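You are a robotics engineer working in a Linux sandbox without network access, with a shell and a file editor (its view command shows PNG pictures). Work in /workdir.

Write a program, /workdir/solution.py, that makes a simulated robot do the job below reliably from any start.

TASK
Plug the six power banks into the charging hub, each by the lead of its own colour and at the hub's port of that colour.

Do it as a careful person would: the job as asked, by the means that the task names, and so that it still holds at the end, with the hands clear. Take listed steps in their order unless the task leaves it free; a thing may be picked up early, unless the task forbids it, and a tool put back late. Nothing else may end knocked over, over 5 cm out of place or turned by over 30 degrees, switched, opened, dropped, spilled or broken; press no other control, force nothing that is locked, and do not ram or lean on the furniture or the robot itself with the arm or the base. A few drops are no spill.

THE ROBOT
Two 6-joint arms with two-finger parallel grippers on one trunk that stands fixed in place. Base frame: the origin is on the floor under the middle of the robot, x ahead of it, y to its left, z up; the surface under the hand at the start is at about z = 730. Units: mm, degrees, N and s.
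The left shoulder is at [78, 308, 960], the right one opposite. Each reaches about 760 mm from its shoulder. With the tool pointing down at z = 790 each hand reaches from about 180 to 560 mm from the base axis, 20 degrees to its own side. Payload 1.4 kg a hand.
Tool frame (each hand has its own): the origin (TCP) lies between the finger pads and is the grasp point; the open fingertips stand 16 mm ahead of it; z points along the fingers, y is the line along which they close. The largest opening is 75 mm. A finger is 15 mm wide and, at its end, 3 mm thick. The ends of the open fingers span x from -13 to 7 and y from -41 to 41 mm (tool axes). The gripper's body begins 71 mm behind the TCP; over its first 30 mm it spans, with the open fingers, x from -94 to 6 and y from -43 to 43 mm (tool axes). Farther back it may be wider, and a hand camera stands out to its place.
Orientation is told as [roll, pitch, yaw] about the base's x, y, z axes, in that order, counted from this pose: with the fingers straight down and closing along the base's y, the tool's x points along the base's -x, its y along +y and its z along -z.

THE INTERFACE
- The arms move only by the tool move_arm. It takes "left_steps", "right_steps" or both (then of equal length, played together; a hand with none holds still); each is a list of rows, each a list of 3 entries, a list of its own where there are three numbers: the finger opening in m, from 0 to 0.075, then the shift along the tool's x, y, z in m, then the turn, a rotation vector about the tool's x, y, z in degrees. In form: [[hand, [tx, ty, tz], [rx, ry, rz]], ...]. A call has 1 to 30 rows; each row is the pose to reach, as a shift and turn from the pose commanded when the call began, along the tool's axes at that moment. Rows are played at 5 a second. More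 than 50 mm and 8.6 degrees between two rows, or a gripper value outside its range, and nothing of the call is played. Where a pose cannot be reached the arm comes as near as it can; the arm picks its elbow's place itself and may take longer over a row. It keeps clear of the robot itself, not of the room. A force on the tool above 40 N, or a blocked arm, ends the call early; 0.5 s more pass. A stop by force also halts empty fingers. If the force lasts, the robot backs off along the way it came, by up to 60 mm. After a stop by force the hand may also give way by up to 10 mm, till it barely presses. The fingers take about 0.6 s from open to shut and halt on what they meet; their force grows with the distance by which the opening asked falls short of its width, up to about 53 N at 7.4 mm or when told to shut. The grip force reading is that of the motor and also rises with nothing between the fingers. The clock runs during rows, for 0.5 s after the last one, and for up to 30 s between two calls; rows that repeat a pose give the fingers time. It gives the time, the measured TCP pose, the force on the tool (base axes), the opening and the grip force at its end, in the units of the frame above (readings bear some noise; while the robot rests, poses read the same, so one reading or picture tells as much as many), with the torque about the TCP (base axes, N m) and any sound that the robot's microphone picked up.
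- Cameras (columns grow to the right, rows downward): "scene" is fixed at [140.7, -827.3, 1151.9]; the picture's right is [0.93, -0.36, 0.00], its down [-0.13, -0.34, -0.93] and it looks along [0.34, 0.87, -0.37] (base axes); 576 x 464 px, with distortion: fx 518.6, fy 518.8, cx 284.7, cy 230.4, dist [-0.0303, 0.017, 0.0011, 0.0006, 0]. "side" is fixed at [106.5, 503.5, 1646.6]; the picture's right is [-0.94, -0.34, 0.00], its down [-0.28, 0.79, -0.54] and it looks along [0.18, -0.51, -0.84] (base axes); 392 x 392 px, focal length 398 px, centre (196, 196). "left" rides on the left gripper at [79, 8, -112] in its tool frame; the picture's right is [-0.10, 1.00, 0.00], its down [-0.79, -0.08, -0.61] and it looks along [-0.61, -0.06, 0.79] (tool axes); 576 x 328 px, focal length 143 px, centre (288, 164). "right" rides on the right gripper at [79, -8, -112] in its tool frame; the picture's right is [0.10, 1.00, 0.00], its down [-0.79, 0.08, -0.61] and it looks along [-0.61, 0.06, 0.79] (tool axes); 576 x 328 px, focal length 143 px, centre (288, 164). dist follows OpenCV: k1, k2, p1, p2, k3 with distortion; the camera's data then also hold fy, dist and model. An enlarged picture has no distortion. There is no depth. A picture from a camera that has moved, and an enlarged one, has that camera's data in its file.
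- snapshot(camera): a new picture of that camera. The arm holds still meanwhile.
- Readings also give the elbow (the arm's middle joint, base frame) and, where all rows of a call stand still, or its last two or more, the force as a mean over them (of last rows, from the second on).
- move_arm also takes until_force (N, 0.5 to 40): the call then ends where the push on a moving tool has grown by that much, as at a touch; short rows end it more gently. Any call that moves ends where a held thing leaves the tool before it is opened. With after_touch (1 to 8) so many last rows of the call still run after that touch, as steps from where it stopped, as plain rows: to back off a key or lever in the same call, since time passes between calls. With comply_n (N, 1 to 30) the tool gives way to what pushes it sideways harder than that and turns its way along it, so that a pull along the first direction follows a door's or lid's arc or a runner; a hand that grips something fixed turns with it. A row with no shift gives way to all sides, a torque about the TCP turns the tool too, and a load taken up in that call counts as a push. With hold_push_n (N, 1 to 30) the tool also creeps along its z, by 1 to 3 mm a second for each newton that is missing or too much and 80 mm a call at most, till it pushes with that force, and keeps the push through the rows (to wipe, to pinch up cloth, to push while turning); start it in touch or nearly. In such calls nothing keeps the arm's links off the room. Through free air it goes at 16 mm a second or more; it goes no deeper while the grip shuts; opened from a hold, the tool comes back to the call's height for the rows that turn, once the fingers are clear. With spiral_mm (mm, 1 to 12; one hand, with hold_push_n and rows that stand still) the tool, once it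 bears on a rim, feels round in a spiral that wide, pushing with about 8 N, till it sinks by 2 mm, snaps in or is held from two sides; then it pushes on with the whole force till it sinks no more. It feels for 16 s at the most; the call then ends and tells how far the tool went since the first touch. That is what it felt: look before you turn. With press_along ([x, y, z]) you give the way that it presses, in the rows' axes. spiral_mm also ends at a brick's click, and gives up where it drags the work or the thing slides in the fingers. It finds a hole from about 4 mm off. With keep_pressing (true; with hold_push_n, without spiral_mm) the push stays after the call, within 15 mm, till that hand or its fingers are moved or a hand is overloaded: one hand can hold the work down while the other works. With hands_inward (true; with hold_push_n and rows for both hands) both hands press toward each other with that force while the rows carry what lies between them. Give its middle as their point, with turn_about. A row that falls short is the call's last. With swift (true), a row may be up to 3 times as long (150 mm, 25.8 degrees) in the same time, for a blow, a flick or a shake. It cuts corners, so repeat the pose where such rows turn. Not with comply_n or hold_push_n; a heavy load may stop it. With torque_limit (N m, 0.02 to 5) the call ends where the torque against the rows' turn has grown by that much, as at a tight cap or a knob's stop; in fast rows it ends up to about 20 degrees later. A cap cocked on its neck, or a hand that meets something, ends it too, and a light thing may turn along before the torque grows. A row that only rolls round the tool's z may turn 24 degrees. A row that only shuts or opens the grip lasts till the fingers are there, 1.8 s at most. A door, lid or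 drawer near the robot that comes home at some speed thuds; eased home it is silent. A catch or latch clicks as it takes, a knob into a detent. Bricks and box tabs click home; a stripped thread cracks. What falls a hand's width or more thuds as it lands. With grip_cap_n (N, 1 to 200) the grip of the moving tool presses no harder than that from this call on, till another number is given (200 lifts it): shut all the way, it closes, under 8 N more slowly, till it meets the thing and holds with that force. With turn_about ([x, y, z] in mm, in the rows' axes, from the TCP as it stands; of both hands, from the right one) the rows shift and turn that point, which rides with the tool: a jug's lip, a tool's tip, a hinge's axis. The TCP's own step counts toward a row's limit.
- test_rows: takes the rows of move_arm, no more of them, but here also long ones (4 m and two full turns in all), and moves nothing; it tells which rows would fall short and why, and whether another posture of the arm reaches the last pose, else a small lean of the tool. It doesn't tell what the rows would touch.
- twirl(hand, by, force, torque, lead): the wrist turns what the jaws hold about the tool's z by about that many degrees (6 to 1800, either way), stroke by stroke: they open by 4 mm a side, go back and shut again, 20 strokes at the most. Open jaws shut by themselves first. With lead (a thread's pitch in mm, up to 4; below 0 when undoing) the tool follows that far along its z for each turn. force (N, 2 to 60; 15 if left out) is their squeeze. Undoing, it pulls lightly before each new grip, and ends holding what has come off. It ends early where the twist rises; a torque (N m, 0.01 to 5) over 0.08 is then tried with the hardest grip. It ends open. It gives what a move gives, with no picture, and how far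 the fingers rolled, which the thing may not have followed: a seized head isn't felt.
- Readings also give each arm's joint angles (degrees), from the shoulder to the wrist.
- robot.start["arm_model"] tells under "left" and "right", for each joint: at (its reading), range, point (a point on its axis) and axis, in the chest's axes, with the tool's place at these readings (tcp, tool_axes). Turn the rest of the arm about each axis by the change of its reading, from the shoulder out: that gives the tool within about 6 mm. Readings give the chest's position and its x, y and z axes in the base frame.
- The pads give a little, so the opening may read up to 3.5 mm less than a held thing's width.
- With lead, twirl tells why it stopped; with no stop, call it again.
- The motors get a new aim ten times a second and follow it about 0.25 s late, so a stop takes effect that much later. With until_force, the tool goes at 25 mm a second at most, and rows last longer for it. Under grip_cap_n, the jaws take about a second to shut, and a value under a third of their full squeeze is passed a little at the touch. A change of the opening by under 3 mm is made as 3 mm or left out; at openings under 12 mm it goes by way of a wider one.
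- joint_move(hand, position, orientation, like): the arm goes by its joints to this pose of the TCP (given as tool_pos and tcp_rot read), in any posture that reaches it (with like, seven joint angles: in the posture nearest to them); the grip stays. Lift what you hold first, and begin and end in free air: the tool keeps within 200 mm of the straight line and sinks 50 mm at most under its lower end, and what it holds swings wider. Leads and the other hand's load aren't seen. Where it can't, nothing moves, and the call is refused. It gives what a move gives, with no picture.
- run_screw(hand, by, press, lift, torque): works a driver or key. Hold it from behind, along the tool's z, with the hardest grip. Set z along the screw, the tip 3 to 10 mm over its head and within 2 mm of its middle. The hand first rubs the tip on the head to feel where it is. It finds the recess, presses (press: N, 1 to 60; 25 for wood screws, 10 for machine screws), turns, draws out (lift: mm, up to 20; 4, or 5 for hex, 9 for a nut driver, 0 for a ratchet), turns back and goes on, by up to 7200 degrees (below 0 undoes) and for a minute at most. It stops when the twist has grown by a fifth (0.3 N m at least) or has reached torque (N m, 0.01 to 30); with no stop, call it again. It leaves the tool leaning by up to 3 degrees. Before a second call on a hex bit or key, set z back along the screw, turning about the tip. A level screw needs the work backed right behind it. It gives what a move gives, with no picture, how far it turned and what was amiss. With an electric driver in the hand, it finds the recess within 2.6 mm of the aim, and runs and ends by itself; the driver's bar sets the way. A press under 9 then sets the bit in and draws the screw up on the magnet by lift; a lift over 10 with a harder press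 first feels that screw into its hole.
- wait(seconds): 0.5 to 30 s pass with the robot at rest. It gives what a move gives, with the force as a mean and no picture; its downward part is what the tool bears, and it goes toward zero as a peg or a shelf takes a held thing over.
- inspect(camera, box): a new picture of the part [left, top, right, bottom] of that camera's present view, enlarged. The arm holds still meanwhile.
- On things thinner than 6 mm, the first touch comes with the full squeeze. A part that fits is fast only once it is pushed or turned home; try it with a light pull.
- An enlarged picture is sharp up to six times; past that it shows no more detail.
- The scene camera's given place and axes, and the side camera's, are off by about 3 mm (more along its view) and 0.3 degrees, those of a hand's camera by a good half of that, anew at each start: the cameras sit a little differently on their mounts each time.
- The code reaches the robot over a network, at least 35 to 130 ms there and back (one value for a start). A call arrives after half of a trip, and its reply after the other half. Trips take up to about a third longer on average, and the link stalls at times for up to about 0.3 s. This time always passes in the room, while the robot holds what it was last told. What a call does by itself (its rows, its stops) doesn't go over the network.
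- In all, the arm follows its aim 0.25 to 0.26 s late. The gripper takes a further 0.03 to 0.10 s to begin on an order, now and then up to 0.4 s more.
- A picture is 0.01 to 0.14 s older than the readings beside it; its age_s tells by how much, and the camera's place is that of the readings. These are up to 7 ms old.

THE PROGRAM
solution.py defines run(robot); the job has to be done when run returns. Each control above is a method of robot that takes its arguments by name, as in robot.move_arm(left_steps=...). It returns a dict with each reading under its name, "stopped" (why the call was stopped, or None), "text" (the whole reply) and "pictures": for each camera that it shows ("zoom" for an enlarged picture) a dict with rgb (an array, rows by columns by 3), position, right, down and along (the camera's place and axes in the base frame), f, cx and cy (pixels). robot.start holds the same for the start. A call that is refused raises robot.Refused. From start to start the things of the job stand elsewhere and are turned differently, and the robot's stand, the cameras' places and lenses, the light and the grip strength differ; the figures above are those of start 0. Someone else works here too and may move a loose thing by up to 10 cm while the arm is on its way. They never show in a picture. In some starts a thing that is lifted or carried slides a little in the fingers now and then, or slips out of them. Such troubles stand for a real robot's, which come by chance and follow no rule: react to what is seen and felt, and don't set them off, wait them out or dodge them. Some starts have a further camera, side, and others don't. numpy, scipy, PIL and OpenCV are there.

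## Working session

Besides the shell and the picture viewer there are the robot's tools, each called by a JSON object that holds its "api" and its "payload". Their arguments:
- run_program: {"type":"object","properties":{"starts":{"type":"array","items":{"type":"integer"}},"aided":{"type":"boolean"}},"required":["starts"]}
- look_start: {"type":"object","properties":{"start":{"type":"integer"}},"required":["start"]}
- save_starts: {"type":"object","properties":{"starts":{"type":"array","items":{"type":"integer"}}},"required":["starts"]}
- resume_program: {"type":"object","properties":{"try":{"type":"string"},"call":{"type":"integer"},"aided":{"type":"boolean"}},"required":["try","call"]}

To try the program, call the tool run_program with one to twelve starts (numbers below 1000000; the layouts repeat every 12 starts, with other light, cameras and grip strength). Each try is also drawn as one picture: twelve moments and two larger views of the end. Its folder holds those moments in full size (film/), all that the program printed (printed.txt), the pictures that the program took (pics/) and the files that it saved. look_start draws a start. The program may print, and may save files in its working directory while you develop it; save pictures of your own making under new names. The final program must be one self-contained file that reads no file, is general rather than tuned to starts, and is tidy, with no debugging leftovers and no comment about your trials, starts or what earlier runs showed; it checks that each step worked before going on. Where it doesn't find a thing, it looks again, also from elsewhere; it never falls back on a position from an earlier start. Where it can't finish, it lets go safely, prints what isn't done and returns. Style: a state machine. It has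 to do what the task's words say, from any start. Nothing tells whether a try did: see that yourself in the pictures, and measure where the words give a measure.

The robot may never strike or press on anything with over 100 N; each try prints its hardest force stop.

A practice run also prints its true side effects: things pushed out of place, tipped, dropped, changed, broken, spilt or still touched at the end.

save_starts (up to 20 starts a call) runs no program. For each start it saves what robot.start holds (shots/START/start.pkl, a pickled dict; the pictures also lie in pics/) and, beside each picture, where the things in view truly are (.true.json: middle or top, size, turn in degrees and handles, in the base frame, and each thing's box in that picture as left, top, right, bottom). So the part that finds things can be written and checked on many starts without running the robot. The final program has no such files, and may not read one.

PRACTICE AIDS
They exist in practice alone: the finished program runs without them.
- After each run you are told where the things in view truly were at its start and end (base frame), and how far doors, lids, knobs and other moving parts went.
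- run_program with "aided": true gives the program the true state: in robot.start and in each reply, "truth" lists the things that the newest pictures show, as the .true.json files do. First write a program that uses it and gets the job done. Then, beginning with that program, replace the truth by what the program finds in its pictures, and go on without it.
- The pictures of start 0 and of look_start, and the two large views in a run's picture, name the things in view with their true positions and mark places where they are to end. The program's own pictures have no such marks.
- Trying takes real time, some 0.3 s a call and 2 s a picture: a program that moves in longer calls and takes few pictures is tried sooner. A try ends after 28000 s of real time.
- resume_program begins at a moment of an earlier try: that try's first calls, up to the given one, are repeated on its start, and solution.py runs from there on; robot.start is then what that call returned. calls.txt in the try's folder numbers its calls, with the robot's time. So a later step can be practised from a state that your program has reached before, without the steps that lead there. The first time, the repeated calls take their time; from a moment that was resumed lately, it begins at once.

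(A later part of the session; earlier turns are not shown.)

```bash
cd /workdir && cat src/a_geom.py src/b_vision.py
```

```text
from itertools import permutations, product

import cv2
import numpy as np
from numpy.linalg import inv, norm
from scipy.optimize import least_squares
from scipy.spatial import KDTree
from scipy.spatial.transform import Rotation


def turn(vector):
    return Rotation.from_rotvec(vector, degrees=True).as_matrix()


def turn_of(T):
    return Rotation.from_matrix(T[:3, :3]).as_rotvec(degrees=True)


def euler(roll=0.0, pitch=0.0, yaw=0.0):
    return Rotation.from_euler('xyz', [roll, pitch, yaw], degrees=True).as_matrix()


def angles(T):
    return Rotation.from_matrix(T[:3, :3]).as_euler('xyz', degrees=True)


def pose(place=(0, 0, 0), axes=None):
    T = np.eye(4)
    T[:3, 3] = place
    if axes is not None:
        T[:3, :3] = axes
    return T


def carry(T, points):
    return np.asarray(points) @ T[:3, :3].T + T[:3, 3]


def tool(place, tilt, yaw=0.0, roll=0.0):
    """A tool pose whose fingers point down, and forward by tilt degrees."""
    return pose(place, euler(roll, 0, yaw) @ euler(0, -tilt) @ np.diag([-1.0, 1.0, -1.0]))


def between(A, B, share):
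    return pose(A[:3, 3] + share * (B[:3, 3] - A[:3, 3]), turn(share * turn_of(B @ inv(A))) @ A[:3, :3])


def wrap(degrees, period=360):
    return (degrees + period / 2) % period - period / 2


class Chain:
    """The kinematics of one arm, in the base frame."""
    JOINTS = [0, 1, 3, 4, 5, 6]

    def __init__(self, model, chest):
        self.zero = np.array(model['at'])[self.JOINTS]
        self.limits = np.array(model['range'])[self.JOINTS]
        self.points = carry(chest, np.array(model['point'])[self.JOINTS])
        axes = np.array(model['axis'])[self.JOINTS] @ chest[:3, :3].T
        self.axes = axes / norm(axes, axis=1, keepdims=True)
        self.home = chest @ pose(model['tcp'], Rotation.from_matrix(np.transpose(model['tool_axes'])).as_matrix())

    def links(self, q):
        """The tool's pose, and each joint's axis and a point on it."""
        T, axes, points = np.eye(4), [], []
        for R, axis, point in zip(turn(self.axes * (q - self.zero)[:, None]), self.axes, self.points):
            axes.append(T[:3, :3] @ axis)
            points.append(carry(T, point))
            T = T @ pose(point - R @ point, R)
        return T @ self.home, np.array(axes), np.array(points)

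    def forward(self, q):
        return self.links(q)[0]

    def solve(self, goal, q):
        """The joint angles near q that come closest to the goal, and by how much they miss it."""
        for _ in range(30):
            T, axes, points = self.links(q)
            error = np.r_[goal[:3, 3] - T[:3, 3], 4 * turn_of(goal @ inv(T))]
            if norm(error) < 0.005:
                break
            J = np.r_[np.radians(np.cross(axes, T[:3, 3] - points).T), 4 * axes.T]
            step = np.linalg.solve(J.T @ J + 0.02 * np.eye(6), J.T @ error)
            q = np.clip(q + step * min(1, 20 / abs(step).max()), *self.limits.T)
        return q, norm(error)


# ---------------------------------------------------------------- pictures

COLOURS = ('red', 'orange', 'yellow', 'green', 'blue', 'purple')
HUES = np.array([2.0, 23.0, 46.0, 124.0, 221.0, 275.0])
HUE_SPANS = np.array([11.0, 11.0, 12.0, 35.0, 25.0, 25.0])
GAMMA = 1.8
BARE, UNSEEN = -1, -2  # the kinds of pixels that show no colour


def colour_cast(rgb):
    """The gain of each channel, judged by the grey parts of a picture."""
    image = rgb.astype(np.float32)
    high, low = image.max(2), image.min(2)
    grey = image[(high > 60) & (high < 235) & (high - low < 0.3 * high)]
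    return np.median(grey / grey.mean(1, keepdims=True), 0)


class View:
    """A picture with its colours sorted. T is the camera's pose in the station's frame."""

    def __init__(self, picture, cast):
        self.rgb = picture['rgb']
        self.f, self.centre = picture['f'], np.array([picture['cx'], picture['cy']])
        axes = np.stack([picture['right'], picture['down'], picture['along']], 1)
        self.read = self.T = pose(picture['position'], Rotation.from_matrix(axes).as_matrix())
        balanced = (self.rgb / cast).astype(np.float32)
        smooth = cv2.GaussianBlur(balanced, (0, 0), 0.6)
        self.hue, saturation, value = cv2.split(cv2.cvtColor(smooth / 255, cv2.COLOR_RGB2HSV))
        self.purity = saturation * value / (value + 0.06)
        off = abs(wrap(self.hue[..., None] - HUES.astype(np.float32)))
        vivid = (self.purity > 0.28) & (saturation * value > 0.06) & (off.min(2) < 25)
        self.kind = np.where(vivid, off.argmin(2), BARE).astype(np.int8)
        self.light = cv2.GaussianBlur((balanced / 160) ** GAMMA * (160 / GAMMA), (0, 0), 0.6)
        self.tinted = {None: np.dstack([self.light, smooth.min(2)])}

    def layers(self, colour):
        """The light of each pixel, and how purely it shows that colour; for None, how white it is."""
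        if colour not in self.tinted:
            share = np.clip((HUE_SPANS[colour] - abs(wrap(self.hue - HUES[colour]))) / 6 + 0.5, 0, 1)
            self.tinted[colour] = np.dstack([self.light, self.purity * share]).astype(np.float32)
        return self.tinted[colour]

    def foreign(self, colour):
        """Which pixels show another colour than that, or lie right beside such."""
        return cv2.dilate(((self.kind >= 0) & (self.kind != colour)).astype(np.uint8), np.ones((5, 5)))

    def masked(self, solids):
        """The kind of each pixel, without what shows of the fingers and of these solids."""
        kind = self.kind.copy()
        for solid in solids + [carry(self.T, finger) for finger in self.fingers]:
            if carry(inv(self.T), solid)[:, 2].min() > 5:
                corners = np.clip(self.project(solid), -2e4, 2e4).astype(np.int32)
                cv2.fillConvexPoly(kind, cv2.convexHull(corners), UNSEEN)
        return kind

    def project(self, points, T=None):
        seen = carry(inv(self.T if T is None else T), points)
        return seen[..., :2] / np.maximum(seen[..., 2:], 1.0) * self.f + self.centre

    def on_level(self, pixels, z):
        """Where the rays of these pixels meet the level z."""
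        flat = (np.asarray(pixels, float) - self.centre) / self.f
        rays = flat @ self.T[:3, :2].T + self.T[:3, 2]
        return self.T[:3, 3] + rays * (z - self.T[2, 3]) / np.minimum(rays[..., 2:], -1e-3)

    def patches(self):
        """The colour and the middle of each whole, four-cornered patch."""
        found = []
        for colour in range(len(COLOURS)):
            count, index, stats, _ = cv2.connectedComponentsWithStats((self.kind == colour).astype(np.uint8))
            for i, (x, y, w, h, area) in enumerate(stats[1:count], 1):
                if area < 25 or min(x, y) < 3 or x + w > index.shape[1] - 3 or y + h > index.shape[0] - 3:
                    continue
                m = cv2.moments((index[y:y + h, x:x + w] == i).astype(np.uint8))
                fill = area ** 2 / (12 * np.sqrt(max(m['mu20'] * m['mu02'] - m['mu11'] ** 2, 1e-6)))
                if 0.97 < fill < 1.08:
                    found.append((colour, np.array([x + m['m10'] / area, y + m['m01'] / area])))
        return found


def rounded_box(low, high, radius):
    """Points whose hull is a box, or a flat plate, with rounded edges."""
    low, high = np.array(low, float), np.array(high, float)
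    radii = np.minimum(radius, (high - low) / 2)
    arc = np.radians(np.linspace(0, 90, 5))
    ball = np.array([[np.cos(u) * np.cos(v), np.sin(u) * np.cos(v), np.sin(v)] for u in arc for v in arc])
    if radius and not radii.all():
        ball = np.zeros((5, 3))
        ball[:, radii > 0] = np.stack([np.cos(arc), np.sin(arc)], 1)
    signs = np.array(np.meshgrid(*[[-1, 1]] * 3)).reshape(3, -1, 1).transpose(1, 2, 0)
    points = (low + high) / 2 + signs * ((high - low) / 2 - radii + ball * radii)
    return np.unique(points.reshape(-1, 3).round(3), axis=0)


class Part:
    """A convex solid of one colour, a hole in that colour, or (with no colour) a thin bright rim.

    A buried part may have cables on it, so its edges against other colours don't count.
    """

    def __init__(self, solid, colour, hole=False, shown=None, faint=0.25, buried=False):
        self.solid, self.colour, self.sign = solid, colour, -1 if hole else 1
        self.shown, self.faint, self.buried = shown, faint, buried

    def outline(self, view, T, spacing=1.5):
        """Points on the silhouette: in the part's frame, in the picture, their normals, pixels per mm."""
        seen = carry(inv(view.T) @ T, self.solid)
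        if seen[:, 2].min() < 25:
            return None
        pixels = seen[:, :2] / seen[:, 2:] * view.f + view.centre
        size = np.array(view.kind.shape[::-1])
        if (pixels.max(0) < 0).any() or (pixels.min(0) > size).any():
            return None
        ring = cv2.convexHull(pixels.astype(np.float32), returnPoints=False)[:, 0]
        ring = np.r_[ring, ring[0]]
        run = np.r_[0, np.cumsum(norm(np.diff(pixels[ring], axis=0), axis=1))]
        step = max(spacing * view.f / seen[:, 2].mean(), 2.0)
        marks = np.arange(step / 2, run[-1], step)
        i = np.searchsorted(run, marks) - 1
        a, b, t = ring[i], ring[i + 1], (marks - run[i]) / (run[i + 1] - run[i])
        t = t / seen[b, 2] / (t / seen[b, 2] + (1 - t) / seen[a, 2])
        points = self.solid[a] + t[:, None] * (self.solid[b] - self.solid[a])
        side = pixels[b] - pixels[a]
        normals = side[:, ::-1] * [1, -1] / norm(side, axis=1, keepdims=True)
        scale = view.f / (seen[a, 2] + t * (seen[b, 2] - seen[a, 2]))
        pixels = view.project(carry(T, points))
        keep = (pixels > 5).all(1) & (pixels < size - 6).all(1)
        if self.shown:
            keep &= self.shown(points)
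        return (points[keep], pixels[keep], normals[keep], scale[keep]) if keep.any() else None


class Edges:
    """The outline of a part as it is found in a view, within reach mm of where it is expected."""

    def __init__(self, view, part, outline, reach):
        points, pixels, normals, scale = outline
        span = int(max(2, np.ceil(reach * scale.mean())))
        flank = int(np.clip(round(0.5 * scale.mean()), 2, 3))
        steps = np.arange(-span - flank - 1, span + flank + 2)
        across = pixels[:, None] + steps[:, None] * normals[:, None] * part.sign
        along = normals[:, None, ::-1] * [-1, 1]
        layers = sum(cv2.remap(view.layers(part.colour), (across + k * along).astype(np.float32), None,
                               cv2.INTER_LINEAR, borderMode=cv2.BORDER_REPLICATE) for k in (-1, 0, 1)) / 3
        profile, mid = layers[..., 3], np.arange(flank + 1, len(steps) - flank - 1)
        if part.colour is None:
            far = max(2, round(1.1 * scale.mean()))
            ground = np.maximum(*[profile[:, np.clip(mid + k, 0, len(steps) - 1)] for k in (-far, far)])
            peak = cv2.GaussianBlur(profile, (0, 1), max(0.6, 0.25 * scale.mean()))
            good = peak[:, mid] - ground > 5 + 0.08 * ground
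            strength = 1.0
        else:
            peak = norm(np.gradient(layers[..., :3], axis=1), axis=2)
            inner, outer = profile[:, mid - flank], profile[:, mid + flank]
            good = (inner > part.faint) & (inner - outer > 0.6 * part.faint) & (outer < 0.6 * inner)
            strength = peak[:, mid] * (inner - outer)
        hidden = np.zeros(good.shape, bool)
        if part.buried:
            hidden = cv2.remap(view.foreign(part.colour), across.astype(np.float32), None, cv2.INTER_NEAREST)[:, mid + 1] > 0
        good &= ~hidden & (peak[:, mid] >= peak[:, mid - 1]) & (peak[:, mid] > peak[:, mid + 1])
        best = mid[np.where(good, strength / (1 + (2 * steps[mid] / span) ** 2), -1).argmax(1)]
        a, b, c = (peak[np.arange(len(best)), best + k] for k in (-1, 0, 1))
        shift = (steps[best] + np.clip(0.5 * (a - c) / np.minimum(a - 2 * b + c, -1e-3), -0.6, 0.6)) * part.sign
        found = good.any(1)
        self.view, self.part, self.sought = view, part, len(found) - 0.7 * (hidden[:, span] & ~found).sum()
        self.points, self.normals, self.scale = points[found], normals[found], scale[found]
        self.pixels = (pixels + shift[:, None] * normals)[found]

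    def misfit(self, T):
        return ((self.view.project(carry(T, self.points)) - self.pixels) * self.normals).sum(1)


class Fit:
    """Finds the numbers x, each within about its spread of zero, that lay the parts onto the views.

    place(x, view) gives the pose of the parts for that view.
    """

    def __init__(self, views, parts, place, spread, reaches):
        spread = np.asarray(spread, float)
        self.x, self.matched, self.share, self.edges = np.zeros(len(spread)), 0, 0.0, []
        for reach in reaches:
            self.edges = [Edges(view, part, outline, reach) for view in views for part in parts
                          if (outline := part.outline(view, place(self.x, view)))]
            if not sum(len(edges.points) for edges in self.edges):
                self.matched, self.share = 0, 0.0
                return

            def misfit(x):
                poses = {view: place(x, view) for view in views}
                return np.concatenate([edges.misfit(poses[edges.view]) for edges in self.edges])

            scale = np.concatenate([edges.scale for edges in self.edges])
            start = misfit(self.x)
            J = np.stack([(misfit(self.x + 0.02 * d) - start) / 0.02 for d in np.diag(spread)], 1)
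            step = np.zeros(len(spread))
            for softness in (0.6, 0.4, 0.25, 0.25):
                weight = 1.5 / (1 + ((start + J @ step) / np.maximum(softness * reach * scale, 0.4)) ** 2) ** 2
                step = -np.linalg.solve((J.T * weight) @ J + np.eye(len(spread)),
                                        (J.T * weight) @ start + self.x / spread)
            self.x = self.x + step * spread
            self.matched = int((abs(start + J @ step) < np.maximum(0.3 * scale, 0.7)).sum())
            self.share = self.matched / sum(edges.sought for edges in self.edges)
```

```bash
cd /workdir && cat src/c_things.py src/d_arm.py src/e_survey.py
```

```text
# ---------------------------------------------------------------- the things
# The station's frame has its origin on the table under the middle of the hub's front, x into the hub, z up.

PORT_HEIGHT = 33.0
LEAD_LENGTH = 440.0
HUB_PORTS = (2.5 - np.arange(6)) * 36.0
BANK_PORTS = np.array([265.0, 220.0, 175.0, -175.0, -220.0, -265.0])
LABELS = np.array([[0, y, 11.8] for y in HUB_PORTS] + [[15.0, y, 54.85] for y in HUB_PORTS])
FURNITURE = [rounded_box([-1, -114, 0], [110, 114, 56], 0)] + [
    rounded_box([-4, y - 71, 0], [110, y + 71, 46], 0) for y in (220, -220)]


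class Shape:
    """A kind of plug. Its frame lies in the middle of its body, with x toward the metal tip."""

    def __init__(self, name, size, shell, force):
        self.name, self.half, self.seated, self.force = name, np.array(size) / 2, shell - 0.5, force
        self.tip = np.array([size[0] / 2 + shell, 0, 0])
        self.body = rounded_box(-self.half, self.half, 2.2)
        self.bounds = rounded_box(-self.half - [10, 0, 0], self.half + [shell, 0, 0], 0)


LARGE = Shape('large', (25.7, 15.9, 8.9), 9.0, 22)
SMALL = Shape('small', (23.8, 12.35, 8.0), 6.5, 21)


def hub_parts(colours):
    parts = []
    for y, colour in zip(HUB_PORTS, colours):
        parts.append(Part(rounded_box([0, y - 12, 5.45], [0, y + 12, 18.2], 3.8), colour))
        parts.append(Part(rounded_box([5.65, y - 12, 54.85], [24.3, y + 12, 54.85], 3.9), colour))
        parts.append(Part(rounded_box([0, y - 6.93, PORT_HEIGHT - 3.27], [0, y + 6.93, PORT_HEIGHT + 3.27], 0), None))
    return parts


def bank_parts(y, colour):
    return [Part(rounded_box([0, y - 5.35, PORT_HEIGHT - 2.55], [0, y + 5.35, PORT_HEIGHT + 2.55], 0), colour, hole=True),
            Part(rounded_box([0, y - 11.85, 21.3], [94.5, y + 11.85, 44.6], 3.0), colour,
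                 shown=lambda points: (points[:, 2] > 34) | (points[:, 0] < 1.5))]


def match_labels(view):
    """Lays the hub's two rows of labels onto the patches of a view.

    Gives a score, the camera's pose that goes with it, and for each label that is seen its colour and pixel.
    """
    patches = view.patches()
    best = (0, None, {})
    if len(patches) < 6:
        return best
    colours, pixels = (np.array(column) for column in zip(*patches))
    spots = view.on_level(pixels, LABELS[0, 2])
    for a, b in np.ndindex(len(spots), len(spots)):
        line = spots[a] - spots[b]
        if line[1] <= 1.5 * abs(line[0]) or colours[a] == colours[b]:
            continue
        facing = euler(yaw=np.degrees(np.arctan2(line[0], line[1])))
        for apart in range(2, 6):
            stretch = (HUB_PORTS[0] - HUB_PORTS[apart]) / norm(line)
            for first in range(6 - apart if 0.8 < stretch < 1.25 else 0):
                T = pose(LABELS[first] + facing @ (view.T[:3, 3] - spots[a]) * stretch, facing @ view.T[:3, :3])
                off = norm(view.project(LABELS, T)[:, None] - pixels, axis=2) * norm(LABELS[first] - T[:3, 3]) / view.f
                nearest, hit = off.argmin(1), off.min(1) < 8
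                same = (colours[nearest[:6]] == colours[nearest[6:]])[hit[:6] & hit[6:]]
                score = hit.sum() + same.sum() - 3 * (~same).sum() - off.min(1)[hit].mean() / 8
                if score > best[0]:
                    best = (score, T, {k: patches[nearest[k]] for k in np.flatnonzero(hit)})
    return best


# ---------------------------------------------------------------- the arms

STIFFNESS = np.radians([80, 80, 80, 10, 10, 10])  # N m for each degree that a joint lags its aim
OPEN = 75.0
TABLE_LEVEL = 730.0
TRUNK_EDGE = np.array([160.0, 845.0])  # x and z of the upper front edge of the plate that the arms stand on
CORNER = np.array([7.0, 0, 16])  # the lowest place of the fingertips, with the tool tilted forward


def fingers(opening):
    """Points on each of the two fingers, in the tool's frame."""
    up = np.arange(0, 88, 4.0)
    thickness = np.interp(up, [0, 27, 60, 87], [2.5, 8.5, 21, 26])
    one = np.concatenate([np.stack([7 - deep * (14 + 0.9 * up), opening / 2 + out * thickness, 16 - up], 1)
                          for deep in (0, 0.5, 1) for out in (0, 1)])
    return [one, one * [1, -1, 1]]


class Trouble(Exception):
    """A step that did not work."""


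class Arm:
    """One arm. Its poses are true ones in the station's frame: the readings, corrected by the joints' offsets."""

    def __init__(self, robot, side):
        start = robot.start
        self.robot, self.side, self.sign = robot, side, 1 if side == 'left' else -1
        self.chain = Chain(start['arm_model'][side], pose(start['chest position'], np.transpose(start['chest axes'])))
        self.station = pose([0, 0, TABLE_LEVEL])
        self.offsets = self.usual_offsets = np.zeros(6)
        self.opening, self.sounds = OPEN, set()
        self.take(start)
        self.aim = self.read
        picture = start['pictures'][side]
        self.cast = colour_cast(picture['rgb'])
        self.lens = View(picture, self.cast)
        self.mount = inv(self.read) @ self.lens.read

    def take(self, reply):
        self.read = pose(reply[self.side + '_tool_pos'], euler(*reply[self.side + '_tcp_rot'])) @ tool((0, 0, 0), 0)
        self.q = self.chain.solve(self.read, np.array(reply[self.side + '_joint angles'])[Chain.JOINTS])[0]
        self.gap = reply[self.side + '_finger_gap']
        self.stopped = reply['stopped']
        self.listen(reply)

    def listen(self, reply):
        self.sounds |= {sound for sound in ('snap', 'pop') if sound in reply.get('heard', '')}

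    def correction(self, q, offsets=None):
        """Turns a pose that is read at the joint angles q into the true one."""
        offsets = self.offsets if offsets is None else offsets
        return inv(self.station) @ self.chain.forward(q + offsets) @ inv(self.chain.forward(q))

    def where(self):
        return self.correction(self.q) @ self.read

    def fingertips(self):
        return carry(self.where(), CORNER)

    def joints(self, T):
        return self.chain.solve(self.station @ T, self.q + self.offsets)[0] - self.offsets

    def reserve(self, T, bend=48):
        """How far the joints stay from their limits and the hand from the trunk; below 0 the pose is out of reach.

        The elbow has to be bent that much, as a stretched arm is hard to place.
        """
        goal = self.station @ T
        swing = self.sign * np.degrees(np.arctan2(*(self.chain.points[0] - goal[:3, 3])[1::-1] * [1, -1]))
        q, miss = self.chain.solve(goal, np.array([swing, 40, 90, 30, 90, 0.0]))
        q = q - self.usual_offsets
        bulges = carry(self.chain.forward(q), [self.mount[:3, 3], (0, 35, -85), (0, -35, -85), (0, 0, 0)])
        clear = norm(np.maximum(bulges[:, ::2] - TRUNK_EDGE, 0), axis=1).min() - 42
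        return -miss if miss > 0.5 else min(abs(q[:, None] - self.chain.limits).min() - 8, q[2] - bend, clear)

    def spans(self, places):
        """Which of these places on the table are near enough to the shoulder to be worth a try."""
        return norm(places - carry(inv(self.station), self.chain.points[0])[:2], axis=1) < 570

    def within_reach(self, T):
        """That pose, drawn toward the middle of the arm's range till the arm reaches it."""
        easy = carry(inv(self.station), [380, self.sign * 280, 900])
        for _ in range(40):
            if self.reserve(T) >= 0:
                break
            T = pose((easy - T[:3, 3]) * [1, 1, 0] * 0.06) @ T
        return T

    def room(self, T, opening, solids):
        """How near the hand would come to the boxes around these solids."""
        camera = self.mount[:3, 3] + np.mgrid[-1:2, -1:2, -1:2].reshape(3, -1).T * 18
        points = carry(T, np.concatenate(fingers(opening) + [camera]))
        return min(norm(points - np.clip(points, solid.min(0), solid.max(0)), axis=1).min() for solid in solids)

    def play(self, aims, may_stall=False):
        """Commands these poses (as they would be read), one to a row where the step allows it."""
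        while aims:
            aims = [row for start, goal in zip([self.aim] + aims, aims) for row in self.line(start, goal, 45)]
            steps, aims = [inv(self.aim) @ aim for aim in aims[:30]], aims[30:]
            rows = [[self.opening / 1000, (step[:3, 3] / 1000).tolist(), turn_of(step).tolist()] for step in steps]
            reply = self.robot.move_arm(**{self.side + '_steps': rows})
            self.take(reply)
            self.aim = self.read if self.stopped else self.aim @ steps[-1]
            if self.stopped and not (may_stall and 'blocked' in self.stopped):
                raise Trouble(f'the {self.side} arm was stopped: {self.stopped}')
            if 'out of reach' in reply['text']:
                dbg('   SHORT', [l for l in reply['text'].split('\n') if 'out of reach' in l][0][50:], self.read[:3, 3], angles(self.read @ tool((0, 0, 0), 0)))  #D
                self.settle()

    def settle(self):
        """Commands the pose that the arm is at. A row that falls short leaves the commanded pose unknown."""
        self.aim = self.read
        goal = self.station @ self.within_reach(inv(self.station) @ self.read)
        self.take(self.robot.joint_move(hand=self.side, position=goal[:3, 3].tolist(), like=np.insert(self.q, 2, 0).tolist(),
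                                        orientation=angles(goal @ tool((0, 0, 0), 0)).tolist()))
        self.aim = self.read if self.stopped else goal

    def line(self, start, goal, pace):
        count = int(np.ceil(max(norm(goal[:3, 3] - start[:3, 3]) / pace, norm(turn_of(goal @ inv(start))) / 7.5, 0.1)))
        return [between(start, goal, k / count) for k in range(1, count + 1)]

    def move(self, *goals, pace=35.0, lead=0.0, rest=1):
        """Goes through the goals in straight lines, pace mm to a row. The joints aim past them by lead."""
        aims = [self.aim]
        for goal in goals:
            aims += self.line(aims[-1], self.chain.forward(self.joints(goal) + lead), pace)
        self.play(aims[1:] + aims[-1:] * rest)

    def lead_for(self, force, point):
        """How far the joints must aim past their place for the point to push with that force."""
        _, axes, points = self.chain.links(self.q + self.offsets)
        return np.cross(axes, carry(self.station, point) - points) @ (self.station[:3, :3] @ force) / 1000 / STIFFNESS

    def register(self, view, parts, reaches=(5, 3, 1.5, 0.7), least=60):
        """Refines the joints' offsets for this posture by the parts of the station that the view shows."""
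        fit = Fit([view], parts, lambda x, _: view.T @ inv(self.correction(view.q, self.offsets + x) @ view.read),
                  np.full(6, 0.5), reaches)
        if fit.matched >= least:
            self.offsets = self.offsets + fit.x
            view.T = self.correction(view.q) @ view.read
        return fit.matched >= least

    def grip(self, opening):
        self.opening = opening
        self.play([self.aim] * 3)

    def look(self, target, zoom):
        size = np.array(self.lens.kind.shape[::-1])
        box = np.round(size / zoom)
        corner = np.clip(np.round(self.lens.project(target, self.where() @ self.mount) - box / 2), 0, size - box)
        reply = self.robot.inspect(camera=self.side, box=np.r_[corner, corner + box].astype(int).tolist())
        self.listen(reply)
        view = View(reply['pictures']['zoom'], self.cast)
        view.q, view.T = self.q, self.correction(self.q) @ view.read
        view.fingers = [carry(inv(self.mount), finger) for finger in fingers(self.gap)]
        return view


class Station:
    """Finds the hub and the banks, and by them the offsets of the arms' joints."""

    def __init__(self, arms):
        self.arms = arms
        self.sightings = []
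        self.hub_colours = None
        self.bank_ports = {}
        self.parts = []

    def sight(self, arm, view):
        """Finds the hub in a view, and keeps the place of its labels there for the calibration."""
        score, T, labels = match_labels(view)
        colours = self.hub_colours or [labels.get(k, labels.get(k + 6, [None]))[0] for k in range(6)]
        missing = set(range(6)) - set(colours)
        if score < 6 or len(missing) > 1 or len(missing) != colours.count(None):
            return False
        colours = [missing.pop() if colour is None else int(colour) for colour in colours]
        marks, pixels = LABELS[list(labels)], np.array([pixel for _, pixel in labels.values()])

        def swung(x):
            return pose(x[:3] + T[:3, 3], turn(x[3:]) @ T[:3, :3])

        T = view.T = swung(least_squares(lambda x: np.r_[(view.project(marks, swung(x)) - pixels).ravel(), x / 10],
                                         np.zeros(6), loss='soft_l1').x)
        fit = Fit([view], hub_parts(colours), lambda x, _: T @ inv(swung(x)), [4, 4, 4, 1, 1, 1], (3, 2, 1, 0.7))
        if fit.matched < 250:
            return False
        view.T = swung(fit.x)
        if self.hub_colours is None:
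            self.hub_colours, self.parts = colours, hub_parts(colours)
            rough = view.read @ inv(view.T)
            for each in self.arms:
                each.station = pose([*rough[:2, 3], each.station[2, 3]], euler(yaw=angles(rough)[2]))
        self.sightings.append((arm, view, marks, view.project(marks)))
        self.calibrate()
        return True

    def calibrate(self):
        def misfit(x):
            for arm, offsets in zip(self.arms, x[4:].reshape(2, 6)):
                arm.station = pose(x[:3], euler(yaw=x[3]))
                arm.offsets = arm.usual_offsets = offsets
            seen = [(view.project(marks, arm.correction(view.q) @ view.read) - pixels).ravel() * 200 / view.f
                    for arm, view, marks, pixels in self.sightings]
            return np.concatenate(seen + [x[4:] / 2, [(x[2] - TABLE_LEVEL) / 3]])

        left, right = self.arms
        guess = np.r_[left.station[:3, 3], angles(left.station)[2], left.usual_offsets, right.usual_offsets]
        misfit(least_squares(misfit, guess, loss='soft_l1').x)

    def sight_banks(self, view):
        """Finds the banks in a view. Each one that shows gives the place of the port of its colour."""
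        for slot in BANK_PORTS:
            face = np.array([[0, slot + y, z] for y in (-8, -4, 0, 4, 8) for z in (26, 39, 42)])
            kinds = cv2.remap(view.kind, view.project(face)[None].astype(np.float32), None, cv2.INTER_NEAREST, borderValue=-1)
            votes = np.bincount(kinds[kinds >= 0], minlength=len(COLOURS))
            colour = int(votes.argmax())
            if votes.max() >= 9 and colour not in self.bank_ports:
                fit = Fit([view], bank_parts(slot, colour), lambda x, _: pose(x), [2, 2, 1], (4, 2, 1, 0.7))
                if fit.matched >= 30:
                    self.bank_ports[colour] = slot
                    self.parts += bank_parts(slot, colour)
```

```bash
cd /workdir && cat src/f_plugs.py src/g_grasp.py
```

```text
# ---------------------------------------------------------------- plugs on the table

UP = np.array([0, 0, 1.0])
ABOUT = pose(axes=euler(yaw=180))
STEP = 4.0
SHOWN = 0.45  # the share of its outline by which a plug counts as seen


class Plan:
    """The table as seen from straight above, one mm to a cell: the colour of what lies on it.

    What the view hides is filled in from an earlier plan. plugged are the colours of leads with an end in a port.
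    """
    LOW, HIGH = np.array([-400, -420]), np.array([0, 400])

    def __init__(self, view, solids, plugged=(), earlier=None):
        x, y = np.mgrid[self.LOW[0]:self.HIGH[0], self.LOW[1]:self.HIGH[1]]
        pixels = view.project(np.stack([x, y, np.full_like(x, 4)], -1)).astype(np.float32)
        self.view = view
        self.kind = self.seen = cv2.remap(view.masked(solids), pixels, None, cv2.INTER_NEAREST, borderValue=UNSEEN)
        if earlier:
            self.kind = np.where(self.seen == UNSEEN, earlier.kind, self.seen)
        self.plugged = np.isin(self.kind, plugged)
        self.raised = self.plugged * np.interp(x, [-110, -60], [0, 1]).astype(np.float32)

    def at(self, points, layer=None):
        cells = np.clip(np.round(points[..., :2] - self.LOW).astype(int), 0, self.HIGH - self.LOW - 1)
        return (self.kind if layer is None else layer)[cells[..., 0], cells[..., 1]]

    def crowding(self, colour):
        """For each cell, how much the other leads would be in the way of taking a plug of that colour there."""
        others = (self.kind != colour) * (0.5 * (self.kind >= 0) + 0.5 * self.plugged + self.raised)
        others = np.where(self.kind == UNSEEN, 0.08, others)
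        return 20 * (cv2.blur(others, (45, 49)) + cv2.blur(others, (21, 35)))

    def lumps(self, colour):
        """Places where that colour is wider than a cable, but narrower than a cloth."""
        mask = (self.seen == colour).astype(np.float32)
        seen = cv2.blur((self.seen != UNSEEN).astype(np.float32), (61, 61))
        density = cv2.GaussianBlur(mask, (0, 0), 3.5) * (cv2.blur(mask, (61, 61)) < 0.42 * seen)
        for _ in range(12):
            cell = np.unravel_index(density.argmax(), density.shape)
            if density[cell] < 0.68:
                return
            cv2.circle(density, (int(cell[1]), int(cell[0])), 15, 0, -1)
            yield self.LOW + cell

    def strands(self, colour):
        """Level poses along the cable of that colour, where it runs singly and straight."""
        own = np.argwhere(self.kind == colour) + self.LOW
        found = []
        for near in KDTree(own).query_ball_point(own[np.unique(own // 7, axis=0, return_index=True)[1]], 11):
            if 45 < len(near) < 135:
                (thin, long), axes = np.linalg.eigh(np.cov(own[near].T))
                if thin < 3.4 and long > 26:
                    yaw = wrap(np.degrees(np.arctan2(axes[1, 1], axes[0, 1])), 180)
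                    found.append(pose([*own[near].mean(0), 0], euler(yaw=yaw)))
        return found

    def follow(self, colour, start):
        """Follows the cable of that colour from a level pose backward, also under other cables.

        Gives a place for every step of its course, as far as it shows.
        """
        worth = cv2.GaussianBlur((self.kind == colour) - 1.0 * (self.kind == BARE), (0, 0), 1) - 0.1
        bends = np.arange(-24, 25, 6)
        paths, headings, scores, peaks = start[None, None, :3, 3], angles(start)[2:] + 180, np.zeros(1), np.zeros(1)
        best = 0, paths[0]
        while len(paths) and paths.shape[1] < LEAD_LENGTH / STEP:
            parents, bend = np.repeat(np.arange(len(paths)), len(bends)), np.tile(bends, len(paths))
            headings = headings[parents] + bend
            places = paths[parents, -1] + STEP * np.stack([np.cos(np.radians(headings)), np.sin(np.radians(headings)), 0 * bend], 1)
            scores = scores[parents] + self.at(places, worth) - (bend / 26) ** 2
            peaks = np.maximum(peaks[parents], scores)
            order = np.flatnonzero(scores > peaks - 4)
            order = order[np.argsort(-scores[order])]
            cell = (places[order, 0] // 2 * 1000 + places[order, 1] // 2) * 100 + headings[order] % 360 // 12
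            keep = order[np.sort(np.unique(cell, return_index=True)[1])[:800]]
            paths = np.concatenate([paths[parents[keep]], places[keep, None]], 1)
            headings, scores, peaks = headings[keep], scores[keep], peaks[keep]
            if len(keep) and scores[0] > best[0]:
                best = scores[0], paths[0]
        return best[1]

    def covers(self, colour, line):
        """The steps of a cable's course at which another cable lies on it, each with that cable's colour."""
        found = {}
        for i, (a, b) in enumerate(zip(line, line[1:])):
            _, _, places = cells(pose(a, euler(yaw=np.degrees(np.arctan2(*(b - a)[1::-1])))), (0, STEP - 1), (-3, 3))
            for kinds in self.at(places):
                others = kinds[(kinds >= 0) & (kinds != colour)]
                if len(others) >= 3 and (kinds == colour).sum() <= 1:
                    found[i] = np.bincount(others).argmax()
        return found

    def course(self, colour):
        """The longest stretch of the cable of that colour that can be followed."""
        strands = self.strands(colour)
        return max((np.r_[self.follow(colour, spot @ ABOUT)[:0:-1], self.follow(colour, spot)]
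                    for spot in strands[::len(strands) // 8 + 1]),
                   key=lambda line: (self.at(line) == colour).sum(), default=np.zeros((0, 3)))

    def best_lay(self, colour, shape, middle):
        """The pose near middle at which a plug of that shape explains the colours best, and its score."""
        length, width = shape.half[:2]
        along = np.linspace(-length + 2, length - 2, 7)
        body = [(u, v) for u in along for v in np.linspace(-width + 1.2, width - 1.2, 4)]
        beside = [(u, v) for u in along for v in (-width - 3.5, width + 3.5)]
        beside += [(-length - u, v) for u in (5, 8) for v in (-6, 6)]
        ahead = [(length + u, v) for u in (5, 7, 9) for v in (-3, 0, 3)]
        cable = [(-length - u, 0) for u in (3, 5, 7, 9, 11, 13)]
        groups = ((body, 1.0), (beside, -0.7), (ahead, -0.4), (cable, 0.4))
        points = np.concatenate([group for group, _ in groups])
        weights = np.concatenate([np.full(len(group), weight / len(group)) for group, weight in groups])
        yaws = np.arange(-180, 180, 7.5)
        turned = points @ turn(np.outer(yaws, [0, 0, 1]))[:, :2, :2].transpose(0, 2, 1)
        places = middle + np.mgrid[-9:10:1.5, -9:10:1.5].reshape(2, -1).T
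        kinds = self.at(places[:, None, None] + turned, self.seen)
        scores = np.where(kinds == colour, 1.0, np.where(kinds == BARE, 0.0, 0.4)) @ weights
        place, yaw = np.unravel_index(scores.argmax(), scores.shape)
        return pose([*places[place], shape.half[2]], euler(yaw=yaws[yaw])), scores.max()

    def plugs(self, colour):
        """The plugs of that colour, surest first."""
        found = []
        for middle in self.lumps(colour):
            for shape in (LARGE, SMALL):
                T, score = self.best_lay(colour, shape, middle)
                if score > 0.8:
                    plug = Plug(colour, shape, T)
                    plug.T, share = plug.fit(self.view, T, UP, [3, 3, 6, 4, 3, 8], (3, 2, 1.2, 0.8), faint=0.25)
                    plug.trust, plug.plan = share + score / 2, self
                    found.append(plug)
        kept = []
        for plug in sorted(found, key=lambda plug: -plug.trust):
            if plug.trust > 0.9 and all(norm(plug.T[:3, 3] - other.T[:3, 3]) > 14 for other in kept):
                kept.append(plug)
        return kept


class Plug:
    def __init__(self, colour, shape, T, lying=True):
        self.colour, self.shape, self.T, self.lying, self.trust, self.plan = colour, shape, T, lying, 0.0, None

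    def fit(self, view, start, known, spread, reaches, faint):
        """Fits a pose to the plug's outline, hardly moving it along the unit vector known.

        Gives the pose, and the share of the outline that was found.
        """
        def place(x, _=None):
            return pose(x[:3] - 0.9 * known * (known @ x[:3])) @ start @ pose(axes=turn(x[3:]))

        fit = Fit([view], [Part(self.shape.body, self.colour, faint=faint, buried=self.lying)], place, spread, reaches)
        return place(fit.x), fit.share

    def contrast(self, view, T):
        """How much more of the plug's colour lies inside its outline than just outside."""
        tint = np.clip((view.layers(self.colour)[..., 3] - 0.04) / 0.08, 0, 1)
        corners = np.clip(view.project(carry(T, self.shape.body)), -2e3, 2e3).astype(np.int32)
        inside = cv2.fillConvexPoly(np.zeros(tint.shape, np.uint8), cv2.convexHull(corners), 1)
        size = 2 * round(2 * view.f / norm(T[:3, 3] - view.T[:3, 3])) + 1
        ring = cv2.dilate(inside, np.ones((size, size))) - inside
        shown = 1 - self.lying * view.foreign(self.colour)
        return cv2.mean(tint, inside * shown)[0] - cv2.mean(tint, ring * shown)[0]

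    def search(self, view, shifts, pitches=(0,), rolls=(0,), freedom=1.0):
        """Measures the pose in a near view, trying it shifted and turned. Gives the share of the outline found.

        A lying plug's height, roll and pitch are as free as freedom says. A held plug keeps its distance.
        """
        ray = self.T[:3, 3] - view.T[:3, 3]
        known = (1 - freedom) * UP if self.lying else ray / norm(ray)
        found = []
        for shift, pitch, roll in product(shifts, pitches, rolls):
            T, share = self.fit(view, self.T @ pose(shift, euler(roll, pitch)), known, [4, 4, 4, 2 * freedom, 5 * freedom, 3],
                                (4, 2.5, 1.5, 0.8, 0.5), faint=0.09)
            change = norm(T[:3, 3] - self.T[:3, 3]) + norm(turn_of(inv(self.T) @ T) * [0.2, 1, 1]) / 2
            found.append((share + self.contrast(view, T) - change / 80, share, T))
        _, share, T = max(found, key=lambda each: each[0])
        if share >= SHOWN:
            self.T = T
        return share


# ---------------------------------------------------------------- ways to take hold

def flat(T):
    """That pose, laid level on the table."""
    return pose([*T[:2, 3], 0], euler(yaw=angles(T)[2]))


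def cells(T, along, across, step=1.0):
    """The cells of a rectangle in a level frame: their own two coordinates, and their places."""
    u, v = np.mgrid[along[0]:along[1] + step / 2:step, across[0]:across[1] + step / 2:step]
    return u, v, carry(T, np.stack([u, v, 0 * u], -1))


def clutter(plan, frame, opening, own):
    """How much fingers that come down at this frame would meet cables. own tells the places that are to be gripped."""
    half = opening / 2
    u, v, places = cells(frame, (-14, 30), (-half - 10, half + 10))
    under = np.interp(abs(v), [half, half + 4.5, half + 5], [1, 0.1, 0]) * np.interp(u, [-4, -3, 8, 16, 17], [0, 1, 1, 0.3, 0])
    return (~own(places) * ((plan.at(places) >= 0) * under / 10 + plan.at(places, plan.raised) / 16)).sum()


def astray(places):
    """How far these places lie outside the part of the table where a plug is easy to take."""
    return norm(places[..., :2] - np.clip(places[..., :2], [-215, -275], [-75, 275]), axis=-1)


class Grasp:
    """A way to take a plug. Its spot is where the fingertips shut, in the level frame of the plug.

    They come down sweep mm ahead of it and go back from there, which shoves other cables off the plug.
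    Only a firm grasp, on the back of the body, is good for plugging in. The others serve to shift the plug.
    """

    def __init__(self, plug, spot=None, play=14.0, sweep=0.0, tilt=30.0):
        self.plug, self.sweep, self.tilt = plug, sweep, tilt
        self.firm = spot is None
        self.spot = pose([5 - plug.shape.half[0], 0, 0]) if self.firm else spot
        self.width = 2 * plug.shape.half[1]
        self.opening = self.width + play

    def frame(self, T=None):
        """The spot, at the level of the plug's underside, for the plug as it lies or at the pose T."""
        T = self.plug.T if T is None else T
        level = carry(T, self.spot[:3, 3])[2] - abs(T[2, 1:3]) @ self.plug.shape.half[1:]
        return pose(level * UP) @ flat(T) @ self.spot

    def tool_pose(self, height, ahead=0.0, T=None):
        pitch = np.clip(angles(self.plug.T if T is None else T)[1], -4, 16)
        return self.frame(T) @ tool([ahead, 0, height], self.tilt - self.firm * pitch) @ pose(-CORNER)

    def own(self, places):
        """Which of these places show the plug, or its cable right behind it."""
        plug, (u, v, _) = self.plug, np.moveaxis(carry(inv(flat(self.plug.T)), places), -1, 0)
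        return (plug.plan.at(places) == plug.colour) & (u < plug.shape.half[0] + 4) & (abs(v) < plug.shape.half[1] + 3)

    def snag(self):
        """How far the plug must be drawn back to come out from under other cables."""
        tip, half = self.plug.shape.tip[0], self.plug.shape.half[1]
        u, _, places = cells(flat(self.plug.T), (min(self.spot[0, 3] + self.sweep + 4, tip + 12), tip + 12), (-half - 2, half + 2))
        crossing = u[(self.plug.plan.at(places) >= 0) & ~self.own(places)]
        return tip + 15 - crossing.min() if len(crossing) > 8 else 0.0

    def shove(self):
        """How far the fingers would shove a lead that is plugged in."""
        plan, back = self.plug.plan, self.snag() + 5
        u, _, places = cells(self.frame(), (-back, self.sweep), (-self.opening / 2, self.opening / 2))
        met = u[plan.at(places, plan.plugged) & ~self.own(places)]
        return np.median(met) + back if len(met) > 20 else 0.0

    def clutter(self):
        return clutter(self.plug.plan, self.frame() @ pose([self.sweep, 0, 0]), self.opening, self.own)

    def cost(self):
        return (self.clutter() + 3 * (not self.firm) + 2 * (self.sweep > 0) + self.sweep / 25 + self.shove() / 6
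                + (14 - self.opening + self.width) / 12)


def grasps(plug):
    """The ways to take a plug that lies on the table."""
    length = plug.shape.half[0]
    return ([Grasp(plug, play=play, sweep=sweep) for play in (14, 9) for sweep in range(0, 41, 5)]
            + [Grasp(plug, pose([-6, 0, 0]), play, tilt=0) for play in (14, 9)]
            + [Grasp(plug, pose([along, 0, 0]) @ ABOUT, play) for play in (14, 9) for along in (length - 6, 9 - length)])


class Tug:
    """A way to draw a plug into the open by its cable: the level pose where that is pinched, and the way it is pulled."""
    OPENING, HEIGHT = 18.0, 12.0

    def __init__(self, spot, way, landing, cost):
        self.spot, self.way, self.landing, self.cost = spot, way, landing, cost

    def tool_pose(self, height, share=0.0):
        """Near the robot the fingers point a little back, which keeps the hand off the trunk."""
        frame = pose(share * self.way) @ self.spot
        tilt = np.interp(frame[0, 3], [-285, -215], [-15, 8])
        return frame @ tool([0, 0, height + max(-tilt / 4, 0)], tilt) @ pose(-CORNER)


def tugs(plan, end):
    """The tugs that move the plug at the start of that end's line, best first. Each try asks for a longer one.

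    No tug takes the fingers across a lead that is plugged in, draws its own lead tight, or shoves a plug ahead.
    """
    colour, line, other = end.colour, end.line, end.partner
    needed = STEP * end.hook + 40 if end.hook else 30 * min(end.moves, 5)
    crowding = plan.crowding(colour)
    fence = cv2.dilate((plan.plugged & (plan.kind != colour)).astype(np.uint8), np.ones((9, 9)))
    crossings = np.flatnonzero(plan.at(line, fence))
    fence = cv2.dilate(fence, np.ones((11, 11)))
    ways = np.array([euler(yaw=heading) @ [length, 0, 0] for heading in range(0, 360, 15) for length in range(40, 201, 15)])
    found = []
    for i in range(max(12, end.hook + 4), len(line) - 2, 2):
        place, along = line[i], line[i - 2] - line[i + 2]
        spot = pose(place, euler(yaw=wrap(np.degrees(np.arctan2(along[1], along[0])), 180)))
        pivot = crossings[crossings < i].max(initial=0)
        goals = place + ways
        reach = norm(goals - line[pivot], axis=1)
        gain = reach - STEP * (i - pivot)
        landings = (line[np.clip(gain // STEP, 0, pivot).astype(int)]
                    + (goals - line[pivot]) * (np.maximum(gain - STEP * pivot, 0) / np.maximum(reach, 1))[:, None])
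        good = (gain > 25) & (abs(goals[:, :2] + [175, 0]) < [115, 310]).all(1) & ~plan.at(np.linspace(place, goals, 30), fence).any(0)
        for plug in [line[0]] + [other.place] * bool(other.plug and not other.seated):
            good &= norm(goals - plug, axis=1) > norm(place - plug) - 15
        if other.seated:
            good &= norm(goals - other.port, axis=1) < max(norm(place - other.port) + 12, LEAD_LENGTH - STEP * i - 50)
        met = clutter(plan, spot, Tug.OPENING, lambda at: (plan.at(at) == colour) & (abs(carry(inv(spot), at)[..., 1]) < 5))
        buckling = 2 * ((crossings > i) & (crossings < i + 25)).any()
        costs = (plan.at(landings, crowding) + astray(landings) / 6 + norm(ways, axis=1) / 80 - 4 * gain / norm(ways, axis=1)
                 + np.maximum(needed - gain, 0) / 10 + met + buckling + i / 60 + 5 * (plan.at(place) != colour))
        found += [Tug(spot, *each) for each in zip(ways[good], landings[good], costs[good])]
    return sorted(found, key=lambda tug: tug.cost)
```

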